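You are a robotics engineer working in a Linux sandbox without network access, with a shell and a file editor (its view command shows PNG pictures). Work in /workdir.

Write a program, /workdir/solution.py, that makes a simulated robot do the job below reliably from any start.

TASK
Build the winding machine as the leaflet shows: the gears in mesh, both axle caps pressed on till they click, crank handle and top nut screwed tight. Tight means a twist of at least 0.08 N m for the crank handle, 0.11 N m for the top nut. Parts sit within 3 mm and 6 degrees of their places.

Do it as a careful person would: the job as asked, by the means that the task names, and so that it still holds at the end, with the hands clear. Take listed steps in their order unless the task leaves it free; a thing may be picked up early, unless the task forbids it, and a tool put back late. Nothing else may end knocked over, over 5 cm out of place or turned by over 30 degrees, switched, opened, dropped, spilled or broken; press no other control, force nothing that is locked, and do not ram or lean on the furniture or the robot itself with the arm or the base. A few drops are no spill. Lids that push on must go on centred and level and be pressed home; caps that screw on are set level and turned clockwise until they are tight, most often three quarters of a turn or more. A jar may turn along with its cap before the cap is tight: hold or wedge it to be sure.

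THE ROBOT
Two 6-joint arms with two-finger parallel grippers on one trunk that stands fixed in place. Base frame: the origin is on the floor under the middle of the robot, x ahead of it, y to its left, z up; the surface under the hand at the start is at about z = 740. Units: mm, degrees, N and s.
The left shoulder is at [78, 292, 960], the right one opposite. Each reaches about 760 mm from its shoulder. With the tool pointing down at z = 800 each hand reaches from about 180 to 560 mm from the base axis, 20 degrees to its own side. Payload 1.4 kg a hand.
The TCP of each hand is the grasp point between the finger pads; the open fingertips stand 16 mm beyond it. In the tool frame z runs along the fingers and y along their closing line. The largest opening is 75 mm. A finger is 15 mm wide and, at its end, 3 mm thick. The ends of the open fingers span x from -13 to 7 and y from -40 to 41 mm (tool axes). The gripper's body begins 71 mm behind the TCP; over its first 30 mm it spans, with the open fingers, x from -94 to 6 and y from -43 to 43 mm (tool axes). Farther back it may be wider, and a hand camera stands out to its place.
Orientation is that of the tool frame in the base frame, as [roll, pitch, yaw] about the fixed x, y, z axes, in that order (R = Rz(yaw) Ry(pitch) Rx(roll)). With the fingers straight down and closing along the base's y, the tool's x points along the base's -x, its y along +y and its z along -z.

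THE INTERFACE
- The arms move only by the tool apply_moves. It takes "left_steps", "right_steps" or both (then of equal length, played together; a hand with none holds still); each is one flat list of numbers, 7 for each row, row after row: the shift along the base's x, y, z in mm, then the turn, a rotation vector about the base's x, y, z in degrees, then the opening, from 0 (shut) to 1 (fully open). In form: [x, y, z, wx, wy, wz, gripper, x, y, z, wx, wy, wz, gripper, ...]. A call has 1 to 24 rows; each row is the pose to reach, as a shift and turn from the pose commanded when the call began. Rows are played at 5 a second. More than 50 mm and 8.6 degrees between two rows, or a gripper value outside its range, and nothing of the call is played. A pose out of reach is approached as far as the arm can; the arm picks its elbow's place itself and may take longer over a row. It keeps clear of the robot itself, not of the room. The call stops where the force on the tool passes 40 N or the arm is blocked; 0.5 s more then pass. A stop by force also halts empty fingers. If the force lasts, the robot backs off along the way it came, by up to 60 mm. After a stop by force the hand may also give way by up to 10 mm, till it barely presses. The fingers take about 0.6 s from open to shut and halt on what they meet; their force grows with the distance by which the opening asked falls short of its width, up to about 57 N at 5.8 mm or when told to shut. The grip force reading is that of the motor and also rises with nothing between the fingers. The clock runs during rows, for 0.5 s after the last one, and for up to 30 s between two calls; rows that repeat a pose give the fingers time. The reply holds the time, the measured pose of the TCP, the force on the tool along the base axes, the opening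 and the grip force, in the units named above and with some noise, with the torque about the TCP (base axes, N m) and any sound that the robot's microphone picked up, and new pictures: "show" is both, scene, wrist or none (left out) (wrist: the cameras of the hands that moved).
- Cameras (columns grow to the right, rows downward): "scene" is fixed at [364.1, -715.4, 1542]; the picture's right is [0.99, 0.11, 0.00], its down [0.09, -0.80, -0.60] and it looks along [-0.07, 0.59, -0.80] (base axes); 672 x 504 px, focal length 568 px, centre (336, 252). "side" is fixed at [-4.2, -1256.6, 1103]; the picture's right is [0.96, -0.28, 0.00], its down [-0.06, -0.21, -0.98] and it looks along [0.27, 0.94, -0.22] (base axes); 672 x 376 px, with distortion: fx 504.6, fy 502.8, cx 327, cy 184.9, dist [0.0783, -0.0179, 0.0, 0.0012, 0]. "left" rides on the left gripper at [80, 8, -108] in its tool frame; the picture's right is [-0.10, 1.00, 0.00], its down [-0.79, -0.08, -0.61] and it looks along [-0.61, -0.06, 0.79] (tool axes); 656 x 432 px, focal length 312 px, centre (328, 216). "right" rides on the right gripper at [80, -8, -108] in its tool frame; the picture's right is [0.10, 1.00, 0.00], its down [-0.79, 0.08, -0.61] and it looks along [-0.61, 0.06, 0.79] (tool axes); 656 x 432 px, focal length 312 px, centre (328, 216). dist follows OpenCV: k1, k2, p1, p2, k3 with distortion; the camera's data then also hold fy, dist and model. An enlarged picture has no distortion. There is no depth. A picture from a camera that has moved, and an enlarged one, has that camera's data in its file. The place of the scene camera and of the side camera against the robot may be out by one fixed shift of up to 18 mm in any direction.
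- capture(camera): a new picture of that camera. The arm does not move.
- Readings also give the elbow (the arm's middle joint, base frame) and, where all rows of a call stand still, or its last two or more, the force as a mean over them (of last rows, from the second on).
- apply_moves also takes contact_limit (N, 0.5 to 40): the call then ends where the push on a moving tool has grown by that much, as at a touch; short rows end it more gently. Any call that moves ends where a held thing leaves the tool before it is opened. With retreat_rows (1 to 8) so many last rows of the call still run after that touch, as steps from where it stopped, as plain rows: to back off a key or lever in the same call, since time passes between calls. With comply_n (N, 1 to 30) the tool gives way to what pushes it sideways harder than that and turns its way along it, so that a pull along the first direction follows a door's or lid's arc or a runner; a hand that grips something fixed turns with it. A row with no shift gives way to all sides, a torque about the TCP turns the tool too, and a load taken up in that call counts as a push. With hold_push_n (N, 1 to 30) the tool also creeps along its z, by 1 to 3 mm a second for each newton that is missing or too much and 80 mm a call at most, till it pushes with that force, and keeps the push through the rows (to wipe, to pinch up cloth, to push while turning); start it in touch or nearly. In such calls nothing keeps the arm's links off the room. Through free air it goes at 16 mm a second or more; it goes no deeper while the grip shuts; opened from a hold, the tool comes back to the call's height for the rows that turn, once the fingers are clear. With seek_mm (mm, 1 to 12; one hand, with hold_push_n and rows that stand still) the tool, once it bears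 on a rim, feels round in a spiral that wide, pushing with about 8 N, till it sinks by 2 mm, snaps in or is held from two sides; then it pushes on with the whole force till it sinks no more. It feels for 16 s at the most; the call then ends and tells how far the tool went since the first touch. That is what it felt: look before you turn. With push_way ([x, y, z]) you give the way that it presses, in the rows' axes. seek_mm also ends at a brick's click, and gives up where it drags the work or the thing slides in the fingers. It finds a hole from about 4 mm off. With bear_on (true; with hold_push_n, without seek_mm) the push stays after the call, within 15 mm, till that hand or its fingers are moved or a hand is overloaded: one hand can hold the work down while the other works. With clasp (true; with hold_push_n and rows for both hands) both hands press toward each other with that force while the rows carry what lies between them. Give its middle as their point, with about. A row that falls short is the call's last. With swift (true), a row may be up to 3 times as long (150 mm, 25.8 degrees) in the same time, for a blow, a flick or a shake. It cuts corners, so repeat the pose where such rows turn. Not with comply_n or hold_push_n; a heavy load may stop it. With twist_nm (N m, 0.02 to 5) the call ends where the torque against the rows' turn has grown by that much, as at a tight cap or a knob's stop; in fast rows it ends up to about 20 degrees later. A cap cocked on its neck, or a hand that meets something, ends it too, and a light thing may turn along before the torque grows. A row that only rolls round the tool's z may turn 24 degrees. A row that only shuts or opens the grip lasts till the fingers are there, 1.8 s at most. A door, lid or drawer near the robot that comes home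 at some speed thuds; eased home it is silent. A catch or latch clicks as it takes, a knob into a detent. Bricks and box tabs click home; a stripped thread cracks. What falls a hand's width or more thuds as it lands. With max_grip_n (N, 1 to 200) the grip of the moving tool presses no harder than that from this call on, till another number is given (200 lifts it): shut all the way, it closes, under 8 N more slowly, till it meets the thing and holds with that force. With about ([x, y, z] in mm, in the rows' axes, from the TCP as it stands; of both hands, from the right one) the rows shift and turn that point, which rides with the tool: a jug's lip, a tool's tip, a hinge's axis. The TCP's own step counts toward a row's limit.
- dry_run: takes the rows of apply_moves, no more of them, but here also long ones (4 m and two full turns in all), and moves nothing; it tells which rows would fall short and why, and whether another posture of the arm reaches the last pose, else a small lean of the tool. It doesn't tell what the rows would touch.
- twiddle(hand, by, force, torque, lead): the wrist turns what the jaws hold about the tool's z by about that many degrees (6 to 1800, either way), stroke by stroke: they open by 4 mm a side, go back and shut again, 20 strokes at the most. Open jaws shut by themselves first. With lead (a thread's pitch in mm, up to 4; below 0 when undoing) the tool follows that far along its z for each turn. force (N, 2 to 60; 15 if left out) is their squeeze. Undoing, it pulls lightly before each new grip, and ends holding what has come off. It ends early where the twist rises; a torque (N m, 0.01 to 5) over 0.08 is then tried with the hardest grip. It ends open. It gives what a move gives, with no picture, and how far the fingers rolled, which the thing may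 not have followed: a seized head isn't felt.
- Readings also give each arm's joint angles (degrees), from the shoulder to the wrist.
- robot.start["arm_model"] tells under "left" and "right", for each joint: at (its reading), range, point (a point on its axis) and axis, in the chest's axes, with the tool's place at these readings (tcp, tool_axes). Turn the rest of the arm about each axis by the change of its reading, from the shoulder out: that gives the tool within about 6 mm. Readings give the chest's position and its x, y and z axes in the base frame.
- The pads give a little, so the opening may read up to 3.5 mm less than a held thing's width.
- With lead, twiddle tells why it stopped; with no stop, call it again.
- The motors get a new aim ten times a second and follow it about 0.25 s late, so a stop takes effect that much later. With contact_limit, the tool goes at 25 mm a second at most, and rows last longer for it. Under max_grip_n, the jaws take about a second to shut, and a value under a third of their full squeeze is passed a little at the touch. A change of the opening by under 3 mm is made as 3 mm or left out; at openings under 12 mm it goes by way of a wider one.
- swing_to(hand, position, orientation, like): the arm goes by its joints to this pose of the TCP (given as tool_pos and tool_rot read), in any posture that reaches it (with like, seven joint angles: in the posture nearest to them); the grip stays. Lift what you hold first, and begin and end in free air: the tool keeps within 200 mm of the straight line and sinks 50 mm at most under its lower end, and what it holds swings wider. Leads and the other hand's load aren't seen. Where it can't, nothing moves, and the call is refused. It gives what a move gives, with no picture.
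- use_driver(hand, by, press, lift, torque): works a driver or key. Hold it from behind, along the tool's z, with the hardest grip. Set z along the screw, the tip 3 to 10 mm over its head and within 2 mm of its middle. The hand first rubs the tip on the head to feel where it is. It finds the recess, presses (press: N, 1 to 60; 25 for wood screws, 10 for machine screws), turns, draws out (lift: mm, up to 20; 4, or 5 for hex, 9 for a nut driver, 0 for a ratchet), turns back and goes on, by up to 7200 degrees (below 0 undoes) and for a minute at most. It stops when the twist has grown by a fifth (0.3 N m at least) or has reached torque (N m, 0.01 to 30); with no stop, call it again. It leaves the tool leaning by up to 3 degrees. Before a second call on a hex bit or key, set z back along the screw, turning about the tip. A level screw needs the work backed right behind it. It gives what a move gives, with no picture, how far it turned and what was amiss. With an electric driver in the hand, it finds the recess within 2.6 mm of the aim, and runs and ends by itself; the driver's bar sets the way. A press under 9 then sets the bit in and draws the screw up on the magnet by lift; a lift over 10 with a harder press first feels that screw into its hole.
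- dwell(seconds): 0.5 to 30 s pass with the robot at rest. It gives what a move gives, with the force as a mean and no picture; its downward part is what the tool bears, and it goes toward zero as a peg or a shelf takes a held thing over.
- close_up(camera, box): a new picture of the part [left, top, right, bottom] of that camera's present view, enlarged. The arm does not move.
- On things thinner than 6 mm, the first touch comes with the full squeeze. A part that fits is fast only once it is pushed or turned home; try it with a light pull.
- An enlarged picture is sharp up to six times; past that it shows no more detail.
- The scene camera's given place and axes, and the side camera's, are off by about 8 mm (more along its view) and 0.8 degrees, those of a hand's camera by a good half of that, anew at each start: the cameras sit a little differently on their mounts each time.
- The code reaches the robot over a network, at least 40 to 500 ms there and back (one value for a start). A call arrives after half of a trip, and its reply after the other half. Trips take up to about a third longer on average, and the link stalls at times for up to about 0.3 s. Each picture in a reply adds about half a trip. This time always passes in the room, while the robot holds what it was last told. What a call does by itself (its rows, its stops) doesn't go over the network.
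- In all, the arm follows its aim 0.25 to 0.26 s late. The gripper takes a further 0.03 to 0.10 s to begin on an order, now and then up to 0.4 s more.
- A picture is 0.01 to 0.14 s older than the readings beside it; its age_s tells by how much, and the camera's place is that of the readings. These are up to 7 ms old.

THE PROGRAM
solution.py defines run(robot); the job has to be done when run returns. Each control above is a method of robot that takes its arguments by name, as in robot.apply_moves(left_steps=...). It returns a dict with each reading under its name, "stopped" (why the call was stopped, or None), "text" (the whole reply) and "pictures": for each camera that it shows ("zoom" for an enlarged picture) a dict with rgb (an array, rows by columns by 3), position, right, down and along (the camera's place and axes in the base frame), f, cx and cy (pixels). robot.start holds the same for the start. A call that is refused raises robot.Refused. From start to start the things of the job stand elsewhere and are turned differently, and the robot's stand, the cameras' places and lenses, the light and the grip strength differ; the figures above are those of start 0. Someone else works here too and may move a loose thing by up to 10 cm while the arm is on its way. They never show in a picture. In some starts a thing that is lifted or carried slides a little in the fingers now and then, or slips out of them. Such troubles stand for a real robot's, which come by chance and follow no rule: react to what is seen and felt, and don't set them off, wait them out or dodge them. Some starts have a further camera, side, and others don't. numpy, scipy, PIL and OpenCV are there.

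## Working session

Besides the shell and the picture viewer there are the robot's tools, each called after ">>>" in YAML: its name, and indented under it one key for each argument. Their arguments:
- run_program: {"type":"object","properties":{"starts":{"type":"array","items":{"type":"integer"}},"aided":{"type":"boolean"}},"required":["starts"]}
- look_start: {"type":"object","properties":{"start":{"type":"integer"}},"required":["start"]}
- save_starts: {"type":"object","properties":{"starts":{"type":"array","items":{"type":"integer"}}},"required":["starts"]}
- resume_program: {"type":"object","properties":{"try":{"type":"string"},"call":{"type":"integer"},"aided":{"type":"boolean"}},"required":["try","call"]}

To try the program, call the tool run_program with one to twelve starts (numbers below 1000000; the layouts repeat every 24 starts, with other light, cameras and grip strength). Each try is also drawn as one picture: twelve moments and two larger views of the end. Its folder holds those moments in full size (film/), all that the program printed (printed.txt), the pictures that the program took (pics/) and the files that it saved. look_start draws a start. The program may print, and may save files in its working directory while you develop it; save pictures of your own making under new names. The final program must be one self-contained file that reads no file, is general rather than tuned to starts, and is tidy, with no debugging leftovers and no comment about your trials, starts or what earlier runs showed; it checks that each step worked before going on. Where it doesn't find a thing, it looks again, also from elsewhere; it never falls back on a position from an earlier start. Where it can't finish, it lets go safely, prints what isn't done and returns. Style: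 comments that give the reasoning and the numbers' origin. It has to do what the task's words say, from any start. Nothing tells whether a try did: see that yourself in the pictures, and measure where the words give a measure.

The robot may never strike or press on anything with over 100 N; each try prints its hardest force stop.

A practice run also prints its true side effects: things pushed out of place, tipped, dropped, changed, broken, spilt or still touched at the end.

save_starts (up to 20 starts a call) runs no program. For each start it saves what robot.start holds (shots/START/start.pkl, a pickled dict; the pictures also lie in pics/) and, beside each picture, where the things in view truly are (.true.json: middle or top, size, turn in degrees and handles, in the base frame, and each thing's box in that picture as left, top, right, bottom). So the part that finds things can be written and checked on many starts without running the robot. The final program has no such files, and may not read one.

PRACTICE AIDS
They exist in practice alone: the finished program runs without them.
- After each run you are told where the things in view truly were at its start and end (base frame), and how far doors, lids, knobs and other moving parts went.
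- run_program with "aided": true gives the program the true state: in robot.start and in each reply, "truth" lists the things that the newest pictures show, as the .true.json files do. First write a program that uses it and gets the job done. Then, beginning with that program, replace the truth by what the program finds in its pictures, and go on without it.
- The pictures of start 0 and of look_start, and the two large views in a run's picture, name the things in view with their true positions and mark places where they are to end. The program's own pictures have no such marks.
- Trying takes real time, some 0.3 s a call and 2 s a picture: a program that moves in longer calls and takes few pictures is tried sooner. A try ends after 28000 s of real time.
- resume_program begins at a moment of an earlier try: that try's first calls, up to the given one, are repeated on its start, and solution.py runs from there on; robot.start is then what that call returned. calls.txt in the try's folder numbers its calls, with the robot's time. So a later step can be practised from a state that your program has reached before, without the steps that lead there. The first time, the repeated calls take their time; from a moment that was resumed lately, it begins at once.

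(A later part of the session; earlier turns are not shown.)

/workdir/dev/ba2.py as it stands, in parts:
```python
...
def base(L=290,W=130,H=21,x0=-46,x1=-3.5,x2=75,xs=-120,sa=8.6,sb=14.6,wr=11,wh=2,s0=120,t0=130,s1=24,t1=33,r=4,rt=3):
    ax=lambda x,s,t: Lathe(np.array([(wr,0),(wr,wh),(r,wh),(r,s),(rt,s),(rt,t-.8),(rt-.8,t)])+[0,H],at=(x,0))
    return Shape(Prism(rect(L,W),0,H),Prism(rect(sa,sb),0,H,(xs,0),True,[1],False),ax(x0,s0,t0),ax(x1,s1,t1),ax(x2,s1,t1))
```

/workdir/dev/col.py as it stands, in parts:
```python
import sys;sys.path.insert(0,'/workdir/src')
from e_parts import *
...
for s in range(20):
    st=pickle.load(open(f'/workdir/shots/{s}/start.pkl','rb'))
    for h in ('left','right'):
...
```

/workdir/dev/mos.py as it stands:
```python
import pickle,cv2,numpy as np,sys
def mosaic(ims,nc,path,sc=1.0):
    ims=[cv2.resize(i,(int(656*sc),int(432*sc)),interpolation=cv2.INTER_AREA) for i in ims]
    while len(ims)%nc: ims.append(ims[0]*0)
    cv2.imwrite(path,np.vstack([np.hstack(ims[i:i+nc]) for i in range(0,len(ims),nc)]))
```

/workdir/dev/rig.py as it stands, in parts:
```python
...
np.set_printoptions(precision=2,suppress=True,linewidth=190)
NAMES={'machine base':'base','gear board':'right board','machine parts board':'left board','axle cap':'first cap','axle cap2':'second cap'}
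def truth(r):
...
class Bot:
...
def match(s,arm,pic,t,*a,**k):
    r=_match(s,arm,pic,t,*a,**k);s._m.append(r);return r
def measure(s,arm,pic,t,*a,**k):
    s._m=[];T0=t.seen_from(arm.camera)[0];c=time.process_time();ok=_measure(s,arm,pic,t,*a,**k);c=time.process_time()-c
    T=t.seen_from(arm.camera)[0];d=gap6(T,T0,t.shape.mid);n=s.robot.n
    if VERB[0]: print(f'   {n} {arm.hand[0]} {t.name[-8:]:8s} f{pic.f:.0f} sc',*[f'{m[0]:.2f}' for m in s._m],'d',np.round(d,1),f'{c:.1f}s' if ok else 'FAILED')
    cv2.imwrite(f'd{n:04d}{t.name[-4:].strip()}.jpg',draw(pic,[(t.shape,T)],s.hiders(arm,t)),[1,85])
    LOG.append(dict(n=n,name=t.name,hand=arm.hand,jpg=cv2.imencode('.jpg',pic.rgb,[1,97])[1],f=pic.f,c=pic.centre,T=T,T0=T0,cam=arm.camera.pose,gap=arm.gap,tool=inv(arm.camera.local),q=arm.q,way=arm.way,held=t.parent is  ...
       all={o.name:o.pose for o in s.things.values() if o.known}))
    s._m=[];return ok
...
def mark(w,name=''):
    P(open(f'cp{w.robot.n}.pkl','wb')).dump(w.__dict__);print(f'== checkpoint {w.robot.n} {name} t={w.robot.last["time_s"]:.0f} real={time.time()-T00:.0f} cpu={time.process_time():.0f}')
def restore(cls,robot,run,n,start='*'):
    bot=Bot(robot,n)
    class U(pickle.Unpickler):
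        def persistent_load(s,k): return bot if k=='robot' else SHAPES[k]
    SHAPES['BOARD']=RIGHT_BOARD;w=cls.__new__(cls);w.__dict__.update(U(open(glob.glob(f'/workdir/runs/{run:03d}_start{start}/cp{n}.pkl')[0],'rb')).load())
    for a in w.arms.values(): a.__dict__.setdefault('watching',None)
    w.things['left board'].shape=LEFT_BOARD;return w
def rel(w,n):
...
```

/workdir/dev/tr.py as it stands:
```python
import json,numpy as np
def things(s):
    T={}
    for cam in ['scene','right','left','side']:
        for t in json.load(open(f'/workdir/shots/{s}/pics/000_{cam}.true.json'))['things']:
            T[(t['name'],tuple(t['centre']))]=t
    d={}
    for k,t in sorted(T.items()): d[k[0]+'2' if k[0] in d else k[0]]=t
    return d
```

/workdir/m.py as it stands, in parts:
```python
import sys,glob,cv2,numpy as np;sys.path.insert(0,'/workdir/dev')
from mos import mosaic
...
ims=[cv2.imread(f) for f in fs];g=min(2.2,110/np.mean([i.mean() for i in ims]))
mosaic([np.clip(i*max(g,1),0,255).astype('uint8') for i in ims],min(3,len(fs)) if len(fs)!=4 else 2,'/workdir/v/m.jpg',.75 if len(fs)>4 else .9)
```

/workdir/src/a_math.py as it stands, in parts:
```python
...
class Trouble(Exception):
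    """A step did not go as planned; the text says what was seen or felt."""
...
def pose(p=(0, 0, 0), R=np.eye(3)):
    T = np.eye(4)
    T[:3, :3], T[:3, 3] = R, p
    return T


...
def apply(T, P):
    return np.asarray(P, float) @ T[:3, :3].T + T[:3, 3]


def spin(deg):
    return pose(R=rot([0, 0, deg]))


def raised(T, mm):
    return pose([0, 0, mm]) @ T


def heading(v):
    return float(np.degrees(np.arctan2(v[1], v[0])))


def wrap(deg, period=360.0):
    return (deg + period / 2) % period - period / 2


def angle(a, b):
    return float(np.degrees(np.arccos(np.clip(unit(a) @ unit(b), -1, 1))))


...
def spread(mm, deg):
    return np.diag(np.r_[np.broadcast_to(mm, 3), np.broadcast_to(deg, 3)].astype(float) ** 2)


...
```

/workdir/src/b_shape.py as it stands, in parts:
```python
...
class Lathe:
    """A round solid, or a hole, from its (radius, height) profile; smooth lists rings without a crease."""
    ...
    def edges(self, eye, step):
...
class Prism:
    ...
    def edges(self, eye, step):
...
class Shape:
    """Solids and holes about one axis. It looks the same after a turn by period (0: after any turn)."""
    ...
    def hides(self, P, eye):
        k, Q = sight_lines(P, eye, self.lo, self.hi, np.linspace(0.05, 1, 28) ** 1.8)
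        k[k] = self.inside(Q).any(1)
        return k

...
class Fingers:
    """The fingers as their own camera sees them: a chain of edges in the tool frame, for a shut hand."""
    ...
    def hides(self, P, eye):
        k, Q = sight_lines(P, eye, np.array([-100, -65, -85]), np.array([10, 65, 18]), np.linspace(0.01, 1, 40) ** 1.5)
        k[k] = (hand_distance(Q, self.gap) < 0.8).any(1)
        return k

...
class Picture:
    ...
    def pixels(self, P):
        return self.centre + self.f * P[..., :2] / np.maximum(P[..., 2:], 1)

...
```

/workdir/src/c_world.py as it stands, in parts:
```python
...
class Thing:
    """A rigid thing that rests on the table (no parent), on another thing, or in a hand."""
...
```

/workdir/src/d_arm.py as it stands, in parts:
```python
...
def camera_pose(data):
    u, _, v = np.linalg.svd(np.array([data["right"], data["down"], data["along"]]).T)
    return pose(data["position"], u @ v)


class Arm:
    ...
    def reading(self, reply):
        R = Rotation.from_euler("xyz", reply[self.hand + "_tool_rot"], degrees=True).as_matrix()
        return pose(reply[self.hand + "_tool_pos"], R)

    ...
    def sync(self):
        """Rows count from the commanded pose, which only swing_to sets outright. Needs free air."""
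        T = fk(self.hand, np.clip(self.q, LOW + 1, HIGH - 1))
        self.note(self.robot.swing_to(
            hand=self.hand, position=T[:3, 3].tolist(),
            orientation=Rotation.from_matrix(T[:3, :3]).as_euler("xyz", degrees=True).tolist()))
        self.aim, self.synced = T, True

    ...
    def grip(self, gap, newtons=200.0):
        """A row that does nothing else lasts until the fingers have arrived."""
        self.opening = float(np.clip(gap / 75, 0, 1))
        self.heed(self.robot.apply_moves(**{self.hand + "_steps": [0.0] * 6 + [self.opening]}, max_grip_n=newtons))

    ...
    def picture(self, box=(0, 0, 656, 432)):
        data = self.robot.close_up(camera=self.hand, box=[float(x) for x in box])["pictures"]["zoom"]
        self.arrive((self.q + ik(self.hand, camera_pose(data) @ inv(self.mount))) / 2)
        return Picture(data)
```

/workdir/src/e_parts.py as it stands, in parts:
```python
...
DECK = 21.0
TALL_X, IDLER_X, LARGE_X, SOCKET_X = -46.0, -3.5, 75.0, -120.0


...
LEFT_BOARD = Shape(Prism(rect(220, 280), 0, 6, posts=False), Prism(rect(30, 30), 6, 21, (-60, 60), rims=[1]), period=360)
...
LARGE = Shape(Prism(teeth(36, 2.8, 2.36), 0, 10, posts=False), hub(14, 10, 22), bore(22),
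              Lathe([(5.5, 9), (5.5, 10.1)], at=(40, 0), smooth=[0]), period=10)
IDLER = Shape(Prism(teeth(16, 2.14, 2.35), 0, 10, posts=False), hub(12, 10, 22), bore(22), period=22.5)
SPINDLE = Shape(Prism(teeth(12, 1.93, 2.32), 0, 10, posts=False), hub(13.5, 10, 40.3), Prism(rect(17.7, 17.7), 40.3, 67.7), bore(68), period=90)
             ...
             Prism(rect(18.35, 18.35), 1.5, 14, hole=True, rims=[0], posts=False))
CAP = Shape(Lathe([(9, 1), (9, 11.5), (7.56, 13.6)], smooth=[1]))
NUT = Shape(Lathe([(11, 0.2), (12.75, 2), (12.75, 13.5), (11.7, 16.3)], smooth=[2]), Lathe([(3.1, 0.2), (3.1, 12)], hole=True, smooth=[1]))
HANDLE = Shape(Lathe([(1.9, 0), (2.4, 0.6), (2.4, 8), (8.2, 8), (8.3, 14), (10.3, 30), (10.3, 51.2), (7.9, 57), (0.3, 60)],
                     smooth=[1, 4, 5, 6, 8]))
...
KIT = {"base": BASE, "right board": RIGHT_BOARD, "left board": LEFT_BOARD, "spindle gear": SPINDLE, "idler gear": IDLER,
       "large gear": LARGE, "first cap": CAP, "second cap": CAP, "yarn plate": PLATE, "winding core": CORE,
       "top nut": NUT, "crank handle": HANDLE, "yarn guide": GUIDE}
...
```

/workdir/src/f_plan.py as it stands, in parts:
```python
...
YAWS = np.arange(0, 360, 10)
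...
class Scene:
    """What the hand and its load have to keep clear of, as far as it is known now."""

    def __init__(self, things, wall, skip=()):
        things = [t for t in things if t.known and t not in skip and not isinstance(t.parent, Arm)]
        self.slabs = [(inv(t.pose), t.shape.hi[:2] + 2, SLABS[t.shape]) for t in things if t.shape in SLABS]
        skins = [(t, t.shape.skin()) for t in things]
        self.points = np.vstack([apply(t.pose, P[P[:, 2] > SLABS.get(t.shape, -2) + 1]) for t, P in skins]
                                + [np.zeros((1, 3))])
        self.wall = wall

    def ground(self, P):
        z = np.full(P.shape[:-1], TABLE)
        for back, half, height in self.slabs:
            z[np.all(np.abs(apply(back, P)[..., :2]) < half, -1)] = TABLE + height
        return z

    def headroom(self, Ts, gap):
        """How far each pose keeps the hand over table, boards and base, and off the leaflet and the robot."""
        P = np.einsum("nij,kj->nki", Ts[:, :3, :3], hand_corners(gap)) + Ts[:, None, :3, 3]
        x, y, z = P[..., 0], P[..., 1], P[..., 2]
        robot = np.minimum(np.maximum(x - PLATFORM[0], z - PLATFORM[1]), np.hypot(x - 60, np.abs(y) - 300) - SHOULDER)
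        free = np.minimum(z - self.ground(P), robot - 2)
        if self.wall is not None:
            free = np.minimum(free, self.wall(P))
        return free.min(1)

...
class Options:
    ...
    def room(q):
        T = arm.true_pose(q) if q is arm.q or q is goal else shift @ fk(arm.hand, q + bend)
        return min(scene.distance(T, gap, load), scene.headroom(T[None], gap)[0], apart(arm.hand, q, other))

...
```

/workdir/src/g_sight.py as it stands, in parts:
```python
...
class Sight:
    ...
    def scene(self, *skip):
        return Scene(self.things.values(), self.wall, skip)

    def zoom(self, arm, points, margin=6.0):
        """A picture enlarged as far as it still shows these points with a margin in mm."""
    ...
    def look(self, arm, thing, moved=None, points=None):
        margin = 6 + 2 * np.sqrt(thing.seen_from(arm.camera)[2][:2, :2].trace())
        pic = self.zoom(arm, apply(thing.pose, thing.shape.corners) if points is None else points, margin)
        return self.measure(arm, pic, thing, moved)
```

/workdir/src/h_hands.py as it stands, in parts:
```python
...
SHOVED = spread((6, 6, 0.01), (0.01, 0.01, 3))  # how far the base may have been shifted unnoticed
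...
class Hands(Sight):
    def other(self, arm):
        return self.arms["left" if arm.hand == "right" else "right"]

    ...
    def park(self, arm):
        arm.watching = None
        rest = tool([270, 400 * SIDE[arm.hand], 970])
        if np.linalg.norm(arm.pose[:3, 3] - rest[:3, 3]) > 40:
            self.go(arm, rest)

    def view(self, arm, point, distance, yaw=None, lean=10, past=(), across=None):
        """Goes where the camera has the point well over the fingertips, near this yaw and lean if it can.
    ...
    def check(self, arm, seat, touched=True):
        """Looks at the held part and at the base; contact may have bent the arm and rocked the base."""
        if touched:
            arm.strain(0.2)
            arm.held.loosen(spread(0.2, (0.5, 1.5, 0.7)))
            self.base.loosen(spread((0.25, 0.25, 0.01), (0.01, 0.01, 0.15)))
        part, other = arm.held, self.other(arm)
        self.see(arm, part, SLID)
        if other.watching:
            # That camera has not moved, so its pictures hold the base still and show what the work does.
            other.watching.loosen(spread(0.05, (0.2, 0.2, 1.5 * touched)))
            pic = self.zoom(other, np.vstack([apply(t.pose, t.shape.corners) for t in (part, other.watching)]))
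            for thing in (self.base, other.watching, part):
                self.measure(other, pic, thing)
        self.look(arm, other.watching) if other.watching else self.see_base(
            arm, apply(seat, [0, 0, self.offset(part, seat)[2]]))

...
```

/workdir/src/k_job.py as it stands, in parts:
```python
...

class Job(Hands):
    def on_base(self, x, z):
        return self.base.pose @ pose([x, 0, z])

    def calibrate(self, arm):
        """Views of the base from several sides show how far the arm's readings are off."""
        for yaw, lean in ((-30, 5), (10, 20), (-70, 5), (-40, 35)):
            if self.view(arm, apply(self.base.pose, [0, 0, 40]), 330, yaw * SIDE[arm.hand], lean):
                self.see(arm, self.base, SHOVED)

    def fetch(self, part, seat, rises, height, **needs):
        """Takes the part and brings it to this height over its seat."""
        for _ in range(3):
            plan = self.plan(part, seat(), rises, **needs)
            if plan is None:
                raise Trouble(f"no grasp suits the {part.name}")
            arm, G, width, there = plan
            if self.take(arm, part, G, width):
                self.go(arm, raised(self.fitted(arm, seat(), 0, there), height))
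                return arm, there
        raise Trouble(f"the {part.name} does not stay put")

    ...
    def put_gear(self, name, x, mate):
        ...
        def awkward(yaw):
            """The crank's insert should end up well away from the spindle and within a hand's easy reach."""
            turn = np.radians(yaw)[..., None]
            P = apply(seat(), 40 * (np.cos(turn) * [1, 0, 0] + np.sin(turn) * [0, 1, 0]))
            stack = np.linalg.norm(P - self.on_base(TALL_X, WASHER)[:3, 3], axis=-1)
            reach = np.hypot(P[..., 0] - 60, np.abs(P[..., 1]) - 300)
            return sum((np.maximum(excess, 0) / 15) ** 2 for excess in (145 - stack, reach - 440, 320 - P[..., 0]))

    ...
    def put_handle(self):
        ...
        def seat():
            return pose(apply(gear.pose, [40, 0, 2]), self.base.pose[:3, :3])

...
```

```bash
cd /workdir; cat > src/i_find.py <<'E'
from h_hands import *

# ---------------------------------------------------------------- finding things by colour and outline

# Per part: its colour, the stretch of its axis that shows this colour, and the tilts at which it can rest.
# Small tilts are those on a board's edge; near 90 it lies on its side, at 180 on its head.
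LOOKS = {LARGE: ("wood", 0, 22, (0,)), IDLER: ("wood", 0, 22, (0, 10, 180)), PLATE: ("wood", 0, 16, (0,)),
         SPINDLE: ("wood", 0, 68, (0, 12, 100)), CORE: ("wood", 0, 60, (0, 12, 94, 180)),
         HANDLE: ("wood", 7.9, 60, (0, 84, 96)), GUIDE: ("wood", 15.1, 89, (0, 90)),
         CAP: ("red", 0, 14, (0, 22, 90, 180)), NUT: ("brass", 0, 17, (0, 15, 90, 180))}
CELL = 4.0
CHART = np.stack(np.meshgrid(np.arange(120, 900, CELL), np.arange(-700, 620, CELL), [TABLE + 8]), -1)[:, :, 0]


def hull(pixels):
    return cv2.convexHull(np.asarray(pixels, np.float32))[:, 0]


def centroid(polygon):
    m = cv2.moments(polygon)
    return np.array([m["m10"], m["m01"]]) / (m["m00"] + 1e-9)


def tints(pic):
    """Logarithms of red over green, green over blue, and brightness."""
    r, g, b = np.log(cv2.GaussianBlur(pic.rgb.astype(np.float32), (0, 0), 0.8) + 4).transpose(2, 0, 1)
    return np.dstack([r - g, g - b, (r + g + b) / 3])


class Overview:
    """A whole picture, sorted into colours. Light and camera tint everything alike, so colours are told by
    how they differ from the table, which is the bluest large thing in view."""

    def __init__(self, pic, camera, mount, fingers):
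        self.pic, self.camera = pic, camera
        v, u = np.mgrid[4:pic.size[1]:8, 4:pic.size[0]:8]
        rays = np.dstack([(np.dstack([u, v]) - pic.centre) / pic.f, np.ones(u.shape)]).reshape(-1, 3)
        hidden = fingers.hides(apply(mount, 300 * rays), mount[:3, 3]).reshape(u.shape)
        self.clear = cv2.resize(cv2.dilate(np.uint8(hidden), np.ones((3, 3))), tuple(pic.size), interpolation=0) == 0
        self.cells = apply(inv(camera), CHART)
        F = tints(pic)
        work = self.charted(self.clear) & (np.abs(CHART[..., :2] - [450, -40]) < [190, 520]).all(-1)
        table = self.charted(F)[work] if work.sum() > 200 else F[self.clear]
        table = table[table[:, 2] > np.median(table[:, 2]) - 0.6]
        red, yellow, bright = (F - np.median(table[table[:, 1] < np.percentile(table[:, 1], 10) + 0.08], 0)).transpose(2, 0, 1)
        # Typical (red, yellow): light wood 0.18, 0.31; dark 0.31, 0.32; brass 0.2, 0.66; caps 0.9, 0; boards -0.36, 0.21.
        self.masks = {"red": red - yellow > 0.42, "brass": (yellow > 0.46) & (yellow - red > 0.3) & (red > 0),
                      "green": red < -0.18, "white": (bright > 0.25) & (np.abs(red) < 0.12) & (yellow < 0.17)}
        self.masks["wood"] = (red > 0.06) & (yellow > 0.15) & ~self.masks["red"]
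        self.dark = (red > 0.25) & (bright < -0.35)

    def charted(self, image):
        """What the picture shows at each of the chart's cells."""
        u = np.where(self.cells[..., 2:] > 30, self.pic.pixels(self.cells), -9).astype(np.float32)
        return cv2.remap(image.astype(np.float32), u[..., 0], u[..., 1], cv2.INTER_NEAREST).astype(image.dtype)

    def outline(self, points):
        return hull(self.pic.pixels(apply(inv(self.camera), points)))

    def point(self, pixel, z):
        ray = self.camera[:3, :3] @ np.r_[(pixel - self.pic.centre) / self.pic.f, 1]
        return self.camera[:3, 3] + ray * (z - self.camera[2, 3]) / min(ray[2], -0.05)

    def blobs(self, colour, known):
        """Outlines of the patches of this colour that lie wholly in view and belong to no known thing."""
        mask = np.uint8(self.masks[colour] & self.clear)
        for thing in known:
            for solid in thing.shape.solids:
                P = apply(thing.pose, np.vstack([p for p, _ in solid.edges(np.array([1e3, 0, 0]), 6)]))
                if solid.hole or apply(inv(self.camera), P)[:, 2].min() < 30:
                    continue
                covered = cv2.dilate(cv2.fillConvexPoly(0 * mask, np.int32(self.outline(P)), 1), np.ones((5, 5))) > 0
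                if thing.shape in SLABS and solid is thing.shape.solids[0]:
                    covered &= (thing.shape is BASE and colour == "wood") & ~self.dark
                mask[covered] = 0
        mask = cv2.morphologyEx(mask, cv2.MORPH_OPEN, np.ones((3, 3)))
        rim = cv2.dilate(np.uint8(~self.clear), np.ones((3, 3)), borderValue=1) > 0
        for contour in cv2.findContours(mask, cv2.RETR_LIST, cv2.CHAIN_APPROX_NONE)[0]:
            u = contour[:, 0]
            if cv2.contourArea(contour, True) < -15 and rim[u[:, 1], u[:, 0]].mean() < 0.1:
                yield hull(u + 0.6 * (u - u.mean(0)) / (np.linalg.norm(u - u.mean(0), axis=1)[:, None] + 1e-6))

    def guesses(self, blob, shape, scene):
        """For each way in which the part can rest, the pose that covers the blob best, with the overlap."""
        _, low, high, tilts = LOOKS[shape]
        body = shape.corners[(shape.corners[:, 2] >= low) & (shape.corners[:, 2] <= high)]
        middle, area = centroid(blob), cv2.contourArea(blob)
        spot = self.point(middle, TABLE + 15)
        if not 150 < spot[0] < 800 or abs(spot[1]) > 660:
            return
        for tilt in tilts:
            tries = []
            for way in np.arange(0, 360, 360 if tilt % 180 == 0 else 15 if tilt > 45 else 60):
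                T = pose(spot, rot([0, 0, way]) @ rot([0, tilt, 0]))
                for _ in range(3):
                    P = apply(T, shape.corners)
                    T = raised(T, (scene.ground(P) - P[:, 2]).max())
                    z, outline = apply(T, body)[:, 2].mean(), self.outline(apply(T, body))
                    shift = middle - centroid(outline)
                    T = pose(self.point(middle, z) - self.point(middle - shift, z)) @ T
                shared = cv2.intersectConvexConvex(blob, np.float32(outline + shift))[0]
                tries.append((shared / (area + cv2.contourArea(outline) - shared), T))
                if tries[0][0] < 0.25:
                    break
            yield max(tries, key=lambda t: t[0])


class Chart:
    """The table from above, pieced together from overviews."""

    def __init__(self):
        self.seen, self.votes = 0, dict.fromkeys(("wood", "green", "white"), 0)

    def add(self, view):
        clear = view.charted(view.clear) * (300 / np.maximum(view.cells[..., 2], 300)) ** 4
        self.seen = self.seen + clear
        for colour in self.votes:
            self.votes[colour] = self.votes[colour] + clear * (2 * view.charted(view.masks[colour]) - 1)

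    def rectangle(self, colour, size, yaws, where):
        """The pose, among the cells where, of the rectangle with most of this colour in it and least around it."""
        share, best = np.float32(self.votes[colour] / (self.seen + 0.01)), (-1, None)
        n = int(np.hypot(*size) / 2 / CELL) + 7
        grid = np.stack(np.meshgrid(*[np.arange(-n, n + 1) * CELL] * 2, [0]), -1)[:, :, 0]
        for yaw in yaws:
            out = (np.abs(grid @ rot([0, 0, yaw]))[..., :2] - np.divide(size, 2)).max(-1)
            inner, ring = out < 0, (out > 0) & (out < 20)
            kernel = np.float32(inner / inner.sum() - ring / ring.sum()) / 2
            score = np.where(where, cv2.filter2D(share, -1, kernel, borderType=cv2.BORDER_CONSTANT), -1)
            if score.max() > best[0]:
                best = score.max(), pose([*CHART.reshape(-1, 3)[score.argmax(), :2], TABLE], rot([0, 0, yaw]))
        return best
E
cat > dev/f1.py <<'E'
import sys;sys.path[:0]=['/workdir/src','/workdir/dev']
from i_find import *
import json,pickle,time
from mos import mosaic
from tr import things
np.set_printoptions(precision=1,suppress=True,linewidth=170)
ims=[]
NM={v:k for k,v in KIT.items()}
for s in map(int,sys.argv[1:]):
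    st=pickle.load(open(f'/workdir/shots/{s}/start.pkl','rb'));ch=Chart();tr=things(s)
    for h in ('left','right'):
        d=st['pictures'][h];C=camera_pose(d)
        T=pose(st[h+'_tool_pos'],Rotation.from_euler('xyz',st[h+'_tool_rot'],degrees=True).as_matrix())
        v=Overview(Picture(d),C,inv(T)@C,Fingers());ch.add(v)
        im=d['rgb'][...,::-1]//2
        for k,c in dict(wood=(0,140,255),red=(0,0,255),brass=(0,255,255),green=(0,160,0),white=(255,255,255)).items(): im[v.masks[k]&v.clear]=c
        im[v.dark&v.masks['wood']&v.clear]=(0,60,140)
        im=np.ascontiguousarray(im);sc=Scene([],None)
        for col in ('wood','red','brass'):
            for b in v.blobs(col,[]):
                g=sorted([(i,NM[sh],T) for sh in LOOKS if LOOKS[sh][0]==col for i,T in v.guesses(b,sh,sc)],key=lambda x:-x[0])
                if g and g[0][0]>.6:
                    cv2.polylines(im,[np.int32(b)],1,(255,0,255));cv2.putText(im,f'{g[0][1].split()[-1] if "gear" not in g[0][1] else g[0][1][:5]} {g[0][0]:.2f} {angle(g[0][2][:3,2],UP):.0f}',tuple(np.int32(b.max(0))),0,.55,(255,255,0),2)
        ims.append(im)
    r=ch.rectangle('wood',(290,130),range(0,180,4),(CHART[...,0]>270));print(s,'base %.2f'%r[0],r[1][:2,3]-tr['machine base']['centre'][:2],'%.0f'%wrap(heading(r[1][:,0])-tr['machine base']['yaw'],180),end=' ')
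    r=ch.rectangle('white',(60,420),range(-12,13,3),(CHART[...,0]>450));print('leaf %.2f'%r[0],r[1][:2,3],tr.get('machine leaflet',{}).get('centre'))
mosaic(ims[:12],4,'/workdir/v/m.jpg',.7)
E
time python3 dev/f1.py 1 4 6 9 13 17 0 2 3 5 7 8 10 11 12 14 15 16 18 19
```

```text
1 base 0.73 [-24.  39.] -3 leaf 0.28 [696.  68.] None
4 base 0.56 [ 2. 12.] 10 leaf 0.17 [624.  24.] None
6 base 0.55 [ -4. -20.] -2 leaf 0.17 [ 652. -212.] None
9 base 0.63 [  2. -20.] 1 leaf 0.16 [ 652. -108.] None
13 base 0.77 [-4.  2.] 1 leaf 0.28 [664.  32.] [659.0, -14.0, 873.0]
17 base 0.55 [40.  7.] -10 leaf 0.39 [ 592. -192.] [649.0, -112.0, 873.0]
0 base 0.59 [  5. -10.] -1 leaf 0.29 [ 612. -160.] [687.0, -78.0, 873.0]
2 base 0.53 [-13.  -7.] -10 leaf 0.21 [ 872. -696.] None
3 base 0.70 [-8.  7.] -3 leaf 0.27 [584. -32.] [690.0, -76.0, 873.0]
5 base 0.59 [  3. -12.] -9 leaf 0.28 [552.   4.] [636.0, 70.0, 873.0]
7 base 0.57 [-16. -34.] -1 leaf 0.22 [704. -64.] None
8 base 0.69 [  1. -14.] -3 leaf 0.32 [ 672. -104.] [678.0, -62.0, 873.0]
10 base 0.51 [-239.  351.] 86 leaf 0.20 [ 768. -128.] None
11 base 0.65 [-1. 15.] 1 leaf 0.33 [664. -48.] [699.0, -49.0, 873.0]
12 base 0.56 [11. -2.] 0 leaf 0.21 [732.   4.] None
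14 base 0.51 [-11.  -8.] -2 leaf 0.30 [648.  36.] None
15 base 0.51 [ -7. -18.] 6 leaf 0.23 [692. -76.] None
16 base 0.51 [ 23. -18.] -3 leaf 0.15 [ 808. -684.] None
18 base 0.66 [-20.   8.] -3 leaf 0.23 [632. -48.] [689.0, 26.0, 873.0]
19 base 0.61 [-9. -4.] -2 leaf 0.30 [ 584. -116.] [683.0, -111.0, 873.0]
real	0m17.609s
user	0m17.277s
sys	0m0.469s
```

View /workdir/v/m.jpg

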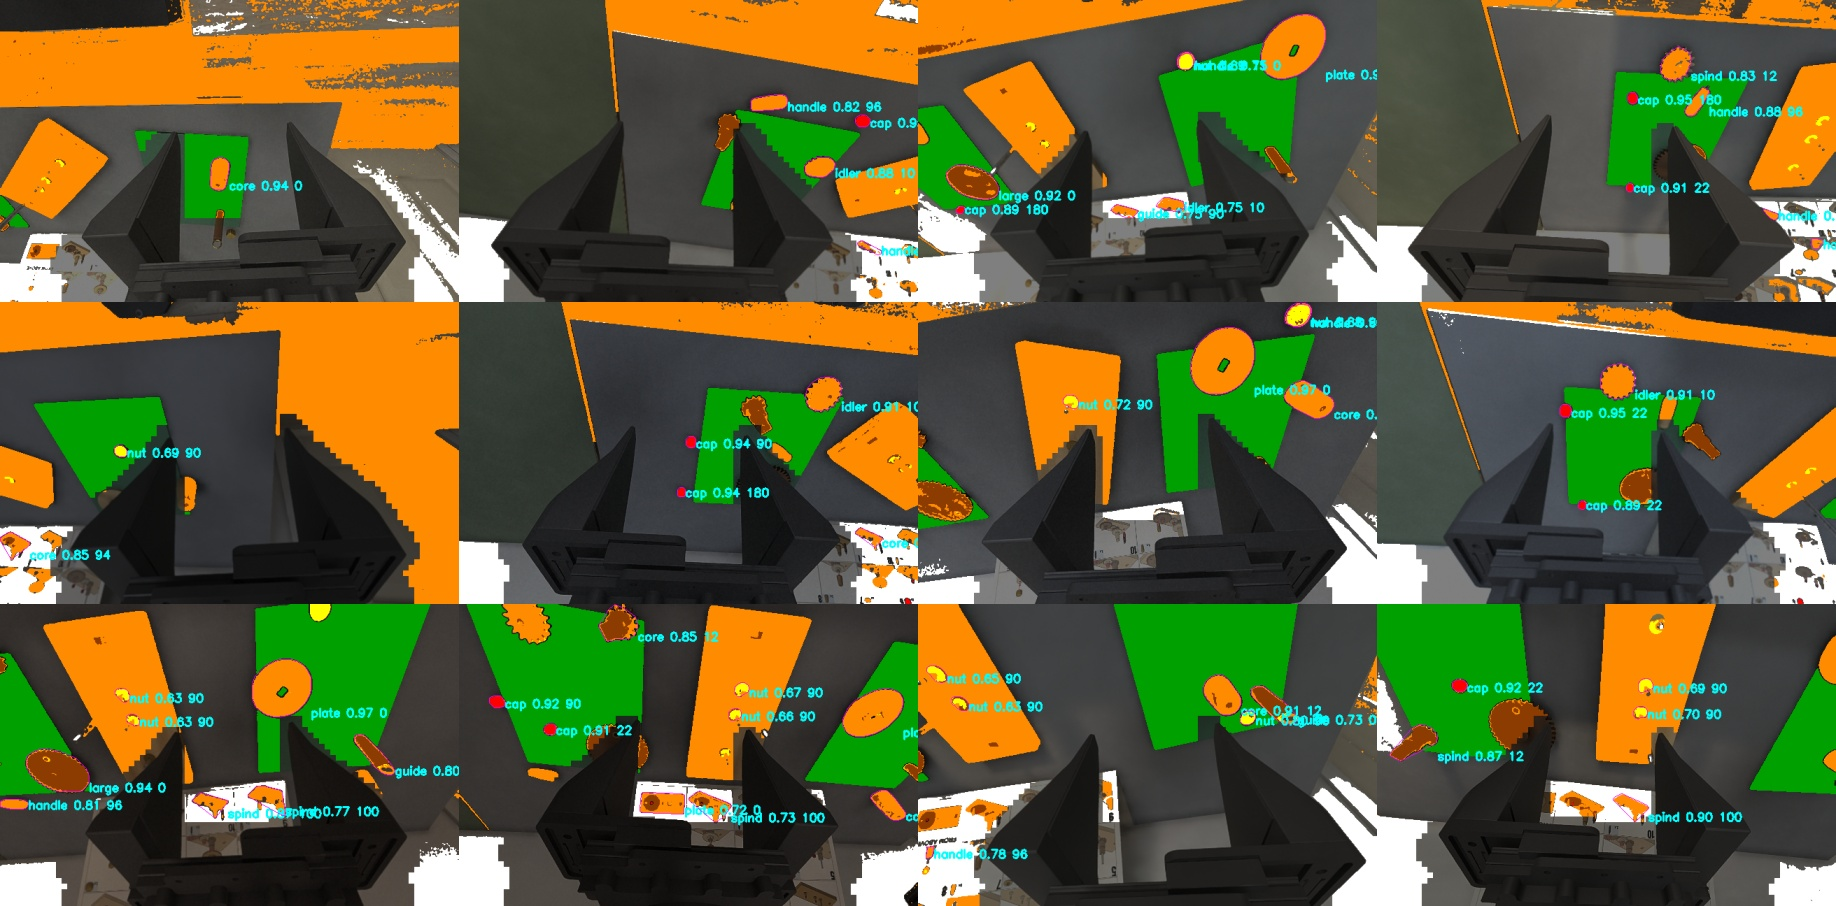

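```bash
cd /workdir; python3 - <<'E'
s=open('src/e_parts.py').read()
s=s.replace("at=(40, 0), smooth=[0]), period=10)","at=(CRANK, 0), smooth=[0]), period=10)")
s=s.replace("TALL_X, IDLER_X, LARGE_X, SOCKET_X = -46.0, -3.5, 75.0, -120.0","TALL_X, IDLER_X, LARGE_X, SOCKET_X = -46.0, -3.5, 75.0, -120.0\nCRANK = 38.0  # from the large gear's axis to its brass insert")
s=s.replace("CAP = Shape(Lathe([(9, 1), (9, 11.5), (7.56, 13.6)], smooth=[1]))","CAP = Shape(Lathe([(9, 1), (9, 11.5), (7.56, 13.6)], smooth=[1]), Lathe([(3.2, 1), (3.2, 9)], hole=True, smooth=[1]))")
open('src/e_parts.py','w').write(s)
s=open('src/k_job.py').read()
s=s.replace("from h_hands import *","from i_find import *").replace("class Job(Hands)","class Job(Search)").replace("40 * (np.cos(turn)","CRANK * (np.cos(turn)").replace("[40, 0, 2]","[CRANK, 0, 2]")
i=s.index("    def calibrate");j=s.index("    def fetch");s=s[:i]+s[j:]
open('src/k_job.py','w').write(s)
s=open('src/i_find.py').read()
s=s.replace("""            if cv2.contourArea(contour, True) < -15 and rim[u[:, 1], u[:, 0]].mean() < 0.1:""",
"""            if cv2.contourArea(contour, True) < -15 and rim[u[:, 1], u[:, 0]].mean() < 0.1 and (
                    paper[u[:, 1], u[:, 0]].mean() < 0.6):""")
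s=s.replace("""        for contour in cv2.find""","""        paper = cv2.dilate(np.uint8(self.masks["white"]), np.ones((7, 7))) > 0  # the leaflet shows parts too
        for contour in cv2.find""")
s=s.replace("""            out = (np.abs(grid @ rot([0, 0, yaw]))[..., :2] - np.divide(size, 2)).max(-1)
            inner, ring = out < 0, (out > 0) & (out < 20)""","""            P = (grid @ rot([0, 0, yaw]))[..., :2]
            out = (np.abs(P) - np.divide(size, 2)).max(-1)
            # Of the leaflet only the foot is sought; behind that it goes on.
            inner, ring = out < 0, (out > 0) & (out < 20) & (P[..., 0] < (size[0] / 2 if colour == "white" else np.inf))""")
s+='''

class Search(Hands):
    def __init__(self, robot):
        super().__init__(robot)
        self.probe = Thing(self.belief, "probe", CAP)

    def overview(self, arm, x, y, distance=400):
        self.park(self.other(arm))
        if arm.gap < 70:
            arm.grip(75)
        if any(self.view(arm, np.array([x, y, TABLE]), mm, -25 * SIDE[arm.hand], 0) for mm in (distance, 280)):
            return Overview(arm.picture(), arm.camera.pose, arm.camera.local, arm.fingers.shape)

    def find_slab(self, arm, slab, x, y, chart=None):
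        """Finds the base or a board near this place: its rectangle by colour, which end is which by edges."""
        colour, size, chart = "wood" if slab is self.base else "green", 2 * slab.shape.hi[:2], chart or Chart()
        near = (np.linalg.norm(CHART[..., :2] - [x, y], axis=-1) < 230) & (CHART[..., 0] > 250)
        aim, slab.known = np.array([x, y]), False
        for shift in ((0, 0), (0, 0), (110, 0), (0, 0), (-80, 0), (0, 130), (0, -130)):
            view = self.overview(arm, *(aim + shift))
            if view is None:
                continue
            chart.add(view)
            score, T = chart.rectangle(colour, size, range(0, 180, 4), near)
            print('rect', slab.name, score, T[:2, 3], heading(T[:, 0]))
            centred, aim = np.linalg.norm(T[:2, 3] - aim - shift) < 120, T[:2, 3] if score > 0.45 else aim
            if score > 0.6 and centred:
                pic, tries = self.zoom(arm, apply(T, slab.shape.corners), 20), []
                for turn in (0, 180):
                    slab.put(T @ spin(turn), spread((12, 12, 0.2), (0.05, 0.05, 4)))
                    tries.append((self.match(arm, pic, slab)[0], slab.local))
                print('flips', [t[0] for t in tries])
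                slab.local = max(tries, key=lambda t: t[0])[1]
                if self.measure(arm, pic, slab):
                    return
                slab.known = False
        raise Trouble(f"the {slab.name} is not to be seen")

    def find_leaflet(self, chart):
        """The leaflet is 420 mm wide and leans back by 27 degrees; beside it there is 100 mm more room."""
        where = (CHART[..., 0] > self.base.pose[0, 3] + 100) & (np.abs(CHART[..., 1]) < 170)
        score, T = chart.rectangle("white", (50, 420), range(-6, 7, 3), where)
        print('leaflet', score, T[:2, 3], heading(T[:, 0]))
        self.leaflet = T @ pose([-25, 0, 0], rot([0, 27, 0]))

    def spot(self, arm, view):
        """Tells what each unexplained patch of a part's colour is, by its edges in an enlarged picture."""
        loose = [t for t in self.things.values() if t.shape in LOOKS and (t.parent is None or not t.known)]
        scene = self.scene()
        for colour in ("red", "brass", "wood"):
            for blob in list(view.blobs(colour, [t for t in self.things.values() if t.known])):
                guesses = sorted(((overlap, shape, T) for shape in {t.shape for t in loose} if LOOKS[shape][0] == colour
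                                  for overlap, T in view.guesses(blob, shape, scene)), key=lambda g: -g[0])[:6]
                guesses = [g for g in guesses if g[0] > max(0.55, guesses[0][0] - 0.2)]
                if all(t.known for t in loose) or not guesses:
                    continue
                pic, tries = self.zoom(arm, apply(guesses[0][2], guesses[0][1].corners), 10), []
                for overlap, shape, T in guesses:
                    doubt = np.kron(np.eye(2), T[:3, :3]) @ spread(0, (8, 8, max(shape.period / 3, 1)))
                    self.probe.shape = shape
                    self.probe.put(T, spread((4, 4, 2.5), 0) + doubt @ np.kron(np.eye(2), T[:3, :3]).T)
                    score = self.match(arm, pic, self.probe)[0]
                    tries.append((score + overlap / 2, score, shape, T, self.belief.P[self.probe.at, self.probe.at].copy()))
                print('tries', [(next(k for k, v in KIT.items() if v is t[2])[-6:], round(angle(t[3][:3, 2], UP)), round(t[1], 2), round(2 * (t[0] - t[1]), 2)) for t in tries])
                _, score, shape, T, cov = max(tries, key=lambda t: t[0])
                missing = [t for t in loose if t.shape is shape and not t.known]
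                if score > 0.5 and missing:
                    missing[0].put(T, cov)
                    missing[0].keyed = False
                    self.measure(arm, pic, missing[0])
                    if shape is LARGE:
                        self.find_insert(arm, pic, missing[0])

    def find_insert(self, arm, pic, gear):
        """The teeth tell the large gear's turn only up to a tooth; the bright brass tells the rest."""
        ring = np.array([[CRANK, 0, 10] + rot([0, 0, a]) @ [4.3, 0, 0] for a in range(0, 360, 20)])
        T, F = inv(arm.camera.pose) @ gear.pose, tints(pic)
        u = np.float32([pic.pixels(apply(T @ spin(yaw), ring)) for yaw in YAWS])
        brass = np.median(cv2.remap(F[..., 1] - F[..., 0] + 0.3 * F[..., 2], u[..., 0], u[..., 1], cv2.INTER_LINEAR), 1)
        print('insert', np.sort(brass - np.median(brass))[-3:])
        gear.local = gear.local @ spin(YAWS[brass.argmax()])
        return brass.max() - np.median(brass) > 0.2

    def calibrate(self, arm):
        """Views of the base from several sides show how far the arm's readings are off."""
        self.park(self.other(arm))
        for yaw, lean in ((-30, 5), (10, 20), (-70, 5), (-40, 35)):
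            if self.view(arm, apply(self.base.pose, [0, 0, 40]), 330, yaw * SIDE[arm.hand], lean):
                if not self.look(arm, self.base, SHOVED):
                    self.find_slab(arm, self.base, *self.base.pose[:2, 3])

    def survey(self):
        for arm in self.arms.values():
            arm.sync()
            arm.grip(75)
            self.measure(arm, arm.picture(), arm.fingers)
        self.find_slab(self.arms["right"], self.base, 420, -20)
        chart = Chart()
        for arm in self.arms["right"], self.arms["left"]:
            self.calibrate(arm)
            x, y = self.base.pose[:2, 3]
            for spot in ((x + 170, 80), (x + 130, 330), (x - 70, 330)):
                view = self.overview(arm, spot[0], y / 2 + spot[1] * SIDE[arm.hand])
                if view:
                    chart.add(view)
                    self.spot(arm, view)
            self.find_slab(arm, self.things[arm.hand + " board"], x, y / 2 + 320 * SIDE[arm.hand], chart)
        self.find_leaflet(chart)
        for part in self.things.values():
            if not part.known:
                self.find(part)

    def find(self, part):
        """Looks for a part all over the table, first where it was last."""
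        x, y = self.base.pose[:2, 3]
        spots = [(x + dx, y / 2 + dy, 400) for dx in (-110, 40, 190) for dy in (-450, -270, -90, 90, 270, 450)]
        last = part.mid[:2] if part.mid.any() else np.array([x, y + (-330 if part.shape in (LARGE, IDLER, SPINDLE, CAP, HANDLE) else 330)])
        spots.sort(key=lambda s: np.linalg.norm(s[:2] - last))
        part.known = False
        for x, y, distance in [(*last, 300)] + spots + [(x + 60, y + 70, 280) for x, y, _ in spots]:
            arm = min((a for a in self.arms.values() if not a.held), key=lambda a: -y * SIDE[a.hand])
            view = self.overview(arm, x, y, distance)
            if view:
                self.spot(arm, view)
            if part.known:
                return
        raise Trouble(f"the {part.name} is not to be seen")
'''
open('src/i_find.py','w').write(s)
s=open('src/f_plan.py').read()
s=s.replace("def __init__(self, things, wall, skip=()):","def __init__(self, things, leaflet, skip=()):").replace("self.wall = wall","self.leaflet = leaflet")
s=s.replace("""        if self.wall is not None:
            free = np.minimum(free, self.wall(P))
""","""        if self.leaflet is not None:
            P = apply(inv(self.leaflet), P)
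            free = np.minimum(free, np.clip(np.abs(P[..., 1]) - 230, 0, 80) - P[..., 0] - 8)
""")
open('src/f_plan.py','w').write(s)
s=open('src/g_sight.py').read()
s=s.replace("self.wall","self.leaflet")
open('src/g_sight.py','w').write(s)
s=open('dev/rig.py').read()
s+='''
def compare(w):
    tr=w.robot.truth;out=[]
    for n,t in w.things.items():
        if not t.known: out.append(f'{n} MISSING');continue
        c=min([tr[k] for k in tr if k==n or ('cap' in k and 'cap' in n)],key=lambda c:np.linalg.norm(t.mid-c['centre']),default=None)
        if c is None: continue
        d=t.mid-c['centre'];out.append(f"{n[-7:]} {d[0]:.0f},{d[1]:.0f},{d[2]:.0f} t{angle(t.pose[:3,2],UP):.0f}/{c['tilt']}"+(f" y{wrap(heading(t.pose[:,0])-c['yaw'],360 if t.shape is LARGE else t.shape.period):.0f}" if t.shape.period else ''))
    l=tr.get('machine leaflet')
    print('CMP',' | '.join(out),'| leaflet',w.leaflet[:2,3]-l['centre'][:2] if l else None)
_ov=Overview.__init__
def ov(s,pic,*a):
    _ov(s,pic,*a);im=pic.rgb[...,::-1]//2
    for k,c in dict(wood=(0,70,127),red=(0,0,127),brass=(0,127,127),green=(0,80,0),white=(127,0,127)).items(): im[s.masks[k]&s.clear]+=np.uint8(c)
    cv2.imwrite(f'd{BOT[0].n:04d}over.jpg',im)
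Overview.__init__=ov
BOT=[None];_bi=Bot.__init__
def bi(s,*a): _bi(s,*a);BOT[0]=s
Bot.__init__=bi
'''
s=s.replace("w.things['left board'].shape=LEFT_BOARD;return w","w.__dict__.setdefault('leaflet',None);return w")
open('dev/rig.py','w').write(s)
E
cat > solution.py <<'E'
import sys;sys.path.insert(0,'/workdir/dev')
from rig import *
@guarded
def run(robot):
    w=Job(Bot(robot))
    try: w.survey()
    finally: mark(w);compare(w)
E
```

```text
(no output)
```

>>> run_program:
  starts: [6,10,17]
  aided: true

```text
start 6: the program ran to its end; ended at 116 s after 65 calls; force stops 0; side effects: none; picture: runs/033_start6/film.png
truly, at the start (base frame, mm): machine base middle [440.0, -132.0, 816.0], turned 62.0 degrees; large gear middle [523.0, -387.0, 757.0], turned -89.0 degrees; idler gear middle [312.0, -357.0, 756.0], turned 165.0 degrees; spindle gear middle [344.0, -459.0, 780.0], turned 138.0 degrees; yarn plate middle [564.0, 129.0, 754.0], turned -115.0 degrees; winding core middle [511.0, 301.0, 774.0], turned -177.0 degrees; yarn guide middle [526.0, 235.0, 801.0], turned 0.0 degrees; axle cap middle [566.0, -559.0, 747.0], turned -73.0 degrees; axle cap middle [426.0, -552.0, 747.0], turned 175.0 degrees; crank handle middle [429.0, -385.0, 755.0], turned 148.0 degrees; top nut middle [418.0, 194.0, 754.0], turned -54.0 degrees; gear board middle [459.0, -424.0, 749.0], turned -89.0 degrees; machine parts board middle [466.0, 175.0, 751.0], turned -90.0 degrees
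truly, at the end (base frame, mm): machine base middle [440.0, -132.0, 816.0], turned 62.0 degrees; large gear middle [523.0, -387.0, 757.0], turned -89.0 degrees; idler gear middle [312.0, -357.0, 756.0], turned 165.0 degrees; spindle gear middle [344.0, -459.0, 780.0], turned 138.0 degrees; yarn plate middle [564.0, 129.0, 754.0], turned -115.0 degrees; winding core middle [511.0, 301.0, 774.0], turned -177.0 degrees; yarn guide middle [526.0, 235.0, 801.0], turned 0.0 degrees; axle cap middle [566.0, -559.0, 747.0], turned -73.0 degrees; axle cap middle [426.0, -552.0, 747.0], turned 175.0 degrees; crank handle middle [429.0, -385.0, 755.0], turned 148.0 degrees; top nut middle [418.0, 194.0, 754.0], turned -54.0 degrees; gear board middle [459.0, -424.0, 749.0], turned -89.0 degrees; machine parts board middle [466.0, 175.0, 751.0], turned -90.0 degrees

start 10: the program ran to its end; ended at 40 s after 21 calls; force stops 0; side effects: none; picture: runs/033_start10/film.png
truly, at the start (base frame, mm): machine base middle [523.0, -115.0, 816.0], turned -178.0 degrees; large gear middle [577.0, -271.0, 757.0], turned 91.0 degrees; idler gear middle [423.0, -453.0, 756.0], turned -78.0 degrees; spindle gear middle [455.0, -293.0, 780.0], turned -153.0 degrees; yarn plate middle [717.0, 207.0, 754.0], turned -165.0 degrees; winding core middle [533.0, 343.0, 776.0], turned -126.0 degrees; yarn guide middle [644.0, 294.0, 801.0], turned -2.0 degrees; axle cap middle [432.0, -351.0, 753.0], turned 162.0 degrees; axle cap middle [496.0, -504.0, 750.0], turned 28.0 degrees; crank handle middle [678.0, -468.0, 755.0], turned -70.0 degrees; top nut middle [488.0, 120.0, 752.0], turned -1.0 degrees; machine parts board middle [582.0, 235.0, 751.0], turned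 -92.0 degrees; gear board middle [566.0, -385.0, 749.0], turned -90.0 degrees
truly, at the end (base frame, mm): machine base middle [523.0, -115.0, 816.0], turned -178.0 degrees; large gear middle [577.0, -271.0, 757.0], turned 91.0 degrees; idler gear middle [423.0, -453.0, 756.0], turned -78.0 degrees; spindle gear middle [455.0, -293.0, 780.0], turned -153.0 degrees; yarn plate middle [717.0, 207.0, 754.0], turned -165.0 degrees; winding core middle [533.0, 343.0, 776.0], turned -126.0 degrees; yarn guide middle [644.0, 294.0, 801.0], turned -2.0 degrees; axle cap middle [432.0, -351.0, 753.0], turned 162.0 degrees; axle cap middle [496.0, -504.0, 750.0], turned 28.0 degrees; crank handle middle [678.0, -468.0, 755.0], turned -70.0 degrees; top nut middle [488.0, 120.0, 752.0], turned -1.0 degrees; gear board middle [566.0, -385.0, 749.0], turned -90.0 degrees; machine leaflet middle [832.0, -127.0, 873.0], turned -89.0 degrees; machine parts board middle [582.0, 235.0, 751.0], turned -92.0 degrees
EXC TypeError("'NoneType' object is not subscriptable") ['run:88', 'run:7', 'compare:129']

start 17: the program ran to its end; ended at 36 s after 23 calls; force stops 0; side effects: none; picture: runs/033_start17/film.png
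truly, at the start (base frame, mm): machine base middle [324.0, -83.0, 816.0], turned -178.0 degrees; large gear middle [432.0, -276.0, 757.0], turned -172.0 degrees; idler gear middle [219.0, -287.0, 756.0], turned 175.0 degrees; spindle gear middle [468.0, -455.0, 780.0], turned -44.0 degrees; yarn plate middle [250.0, 193.0, 754.0], turned -81.0 degrees; winding core middle [416.0, 287.0, 776.0], turned -94.0 degrees; yarn guide middle [424.0, 341.0, 801.0], turned 5.0 degrees; axle cap middle [207.0, -421.0, 747.0], turned 43.0 degrees; axle cap middle [365.0, -364.0, 753.0], turned 32.0 degrees; crank handle middle [185.0, -388.0, 749.0], turned 36.0 degrees; top nut middle [471.0, 336.0, 754.0], turned -85.0 degrees; machine parts board middle [369.0, 277.0, 751.0], turned -85.0 degrees; gear board middle [369.0, -371.0, 749.0], turned -89.0 degrees; machine leaflet middle [649.0, -112.0, 873.0], turned -90.0 degrees
truly, at the end (base frame, mm): machine base middle [279.0, -120.0, 816.0], turned 179.0 degrees; large gear middle [432.0, -276.0, 757.0], turned -172.0 degrees; idler gear middle [219.0, -287.0, 756.0], turned 175.0 degrees; spindle gear middle [468.0, -455.0, 780.0], turned -44.0 degrees; yarn plate middle [250.0, 193.0, 754.0], turned -81.0 degrees; winding core middle [416.0, 287.0, 776.0], turned -94.0 degrees; yarn guide middle [424.0, 341.0, 801.0], turned 5.0 degrees; axle cap middle [207.0, -421.0, 747.0], turned 43.0 degrees; axle cap middle [365.0, -364.0, 753.0], turned 32.0 degrees; crank handle middle [185.0, -388.0, 749.0], turned 36.0 degrees; top nut middle [471.0, 336.0, 754.0], turned -85.0 degrees; machine parts board middle [369.0, 277.0, 751.0], turned -85.0 degrees; gear board middle [369.0, -371.0, 749.0], turned -89.0 degrees
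EXC TypeError("'NoneType' object is not subscriptable") ['run:88', 'run:7', 'compare:129']
```

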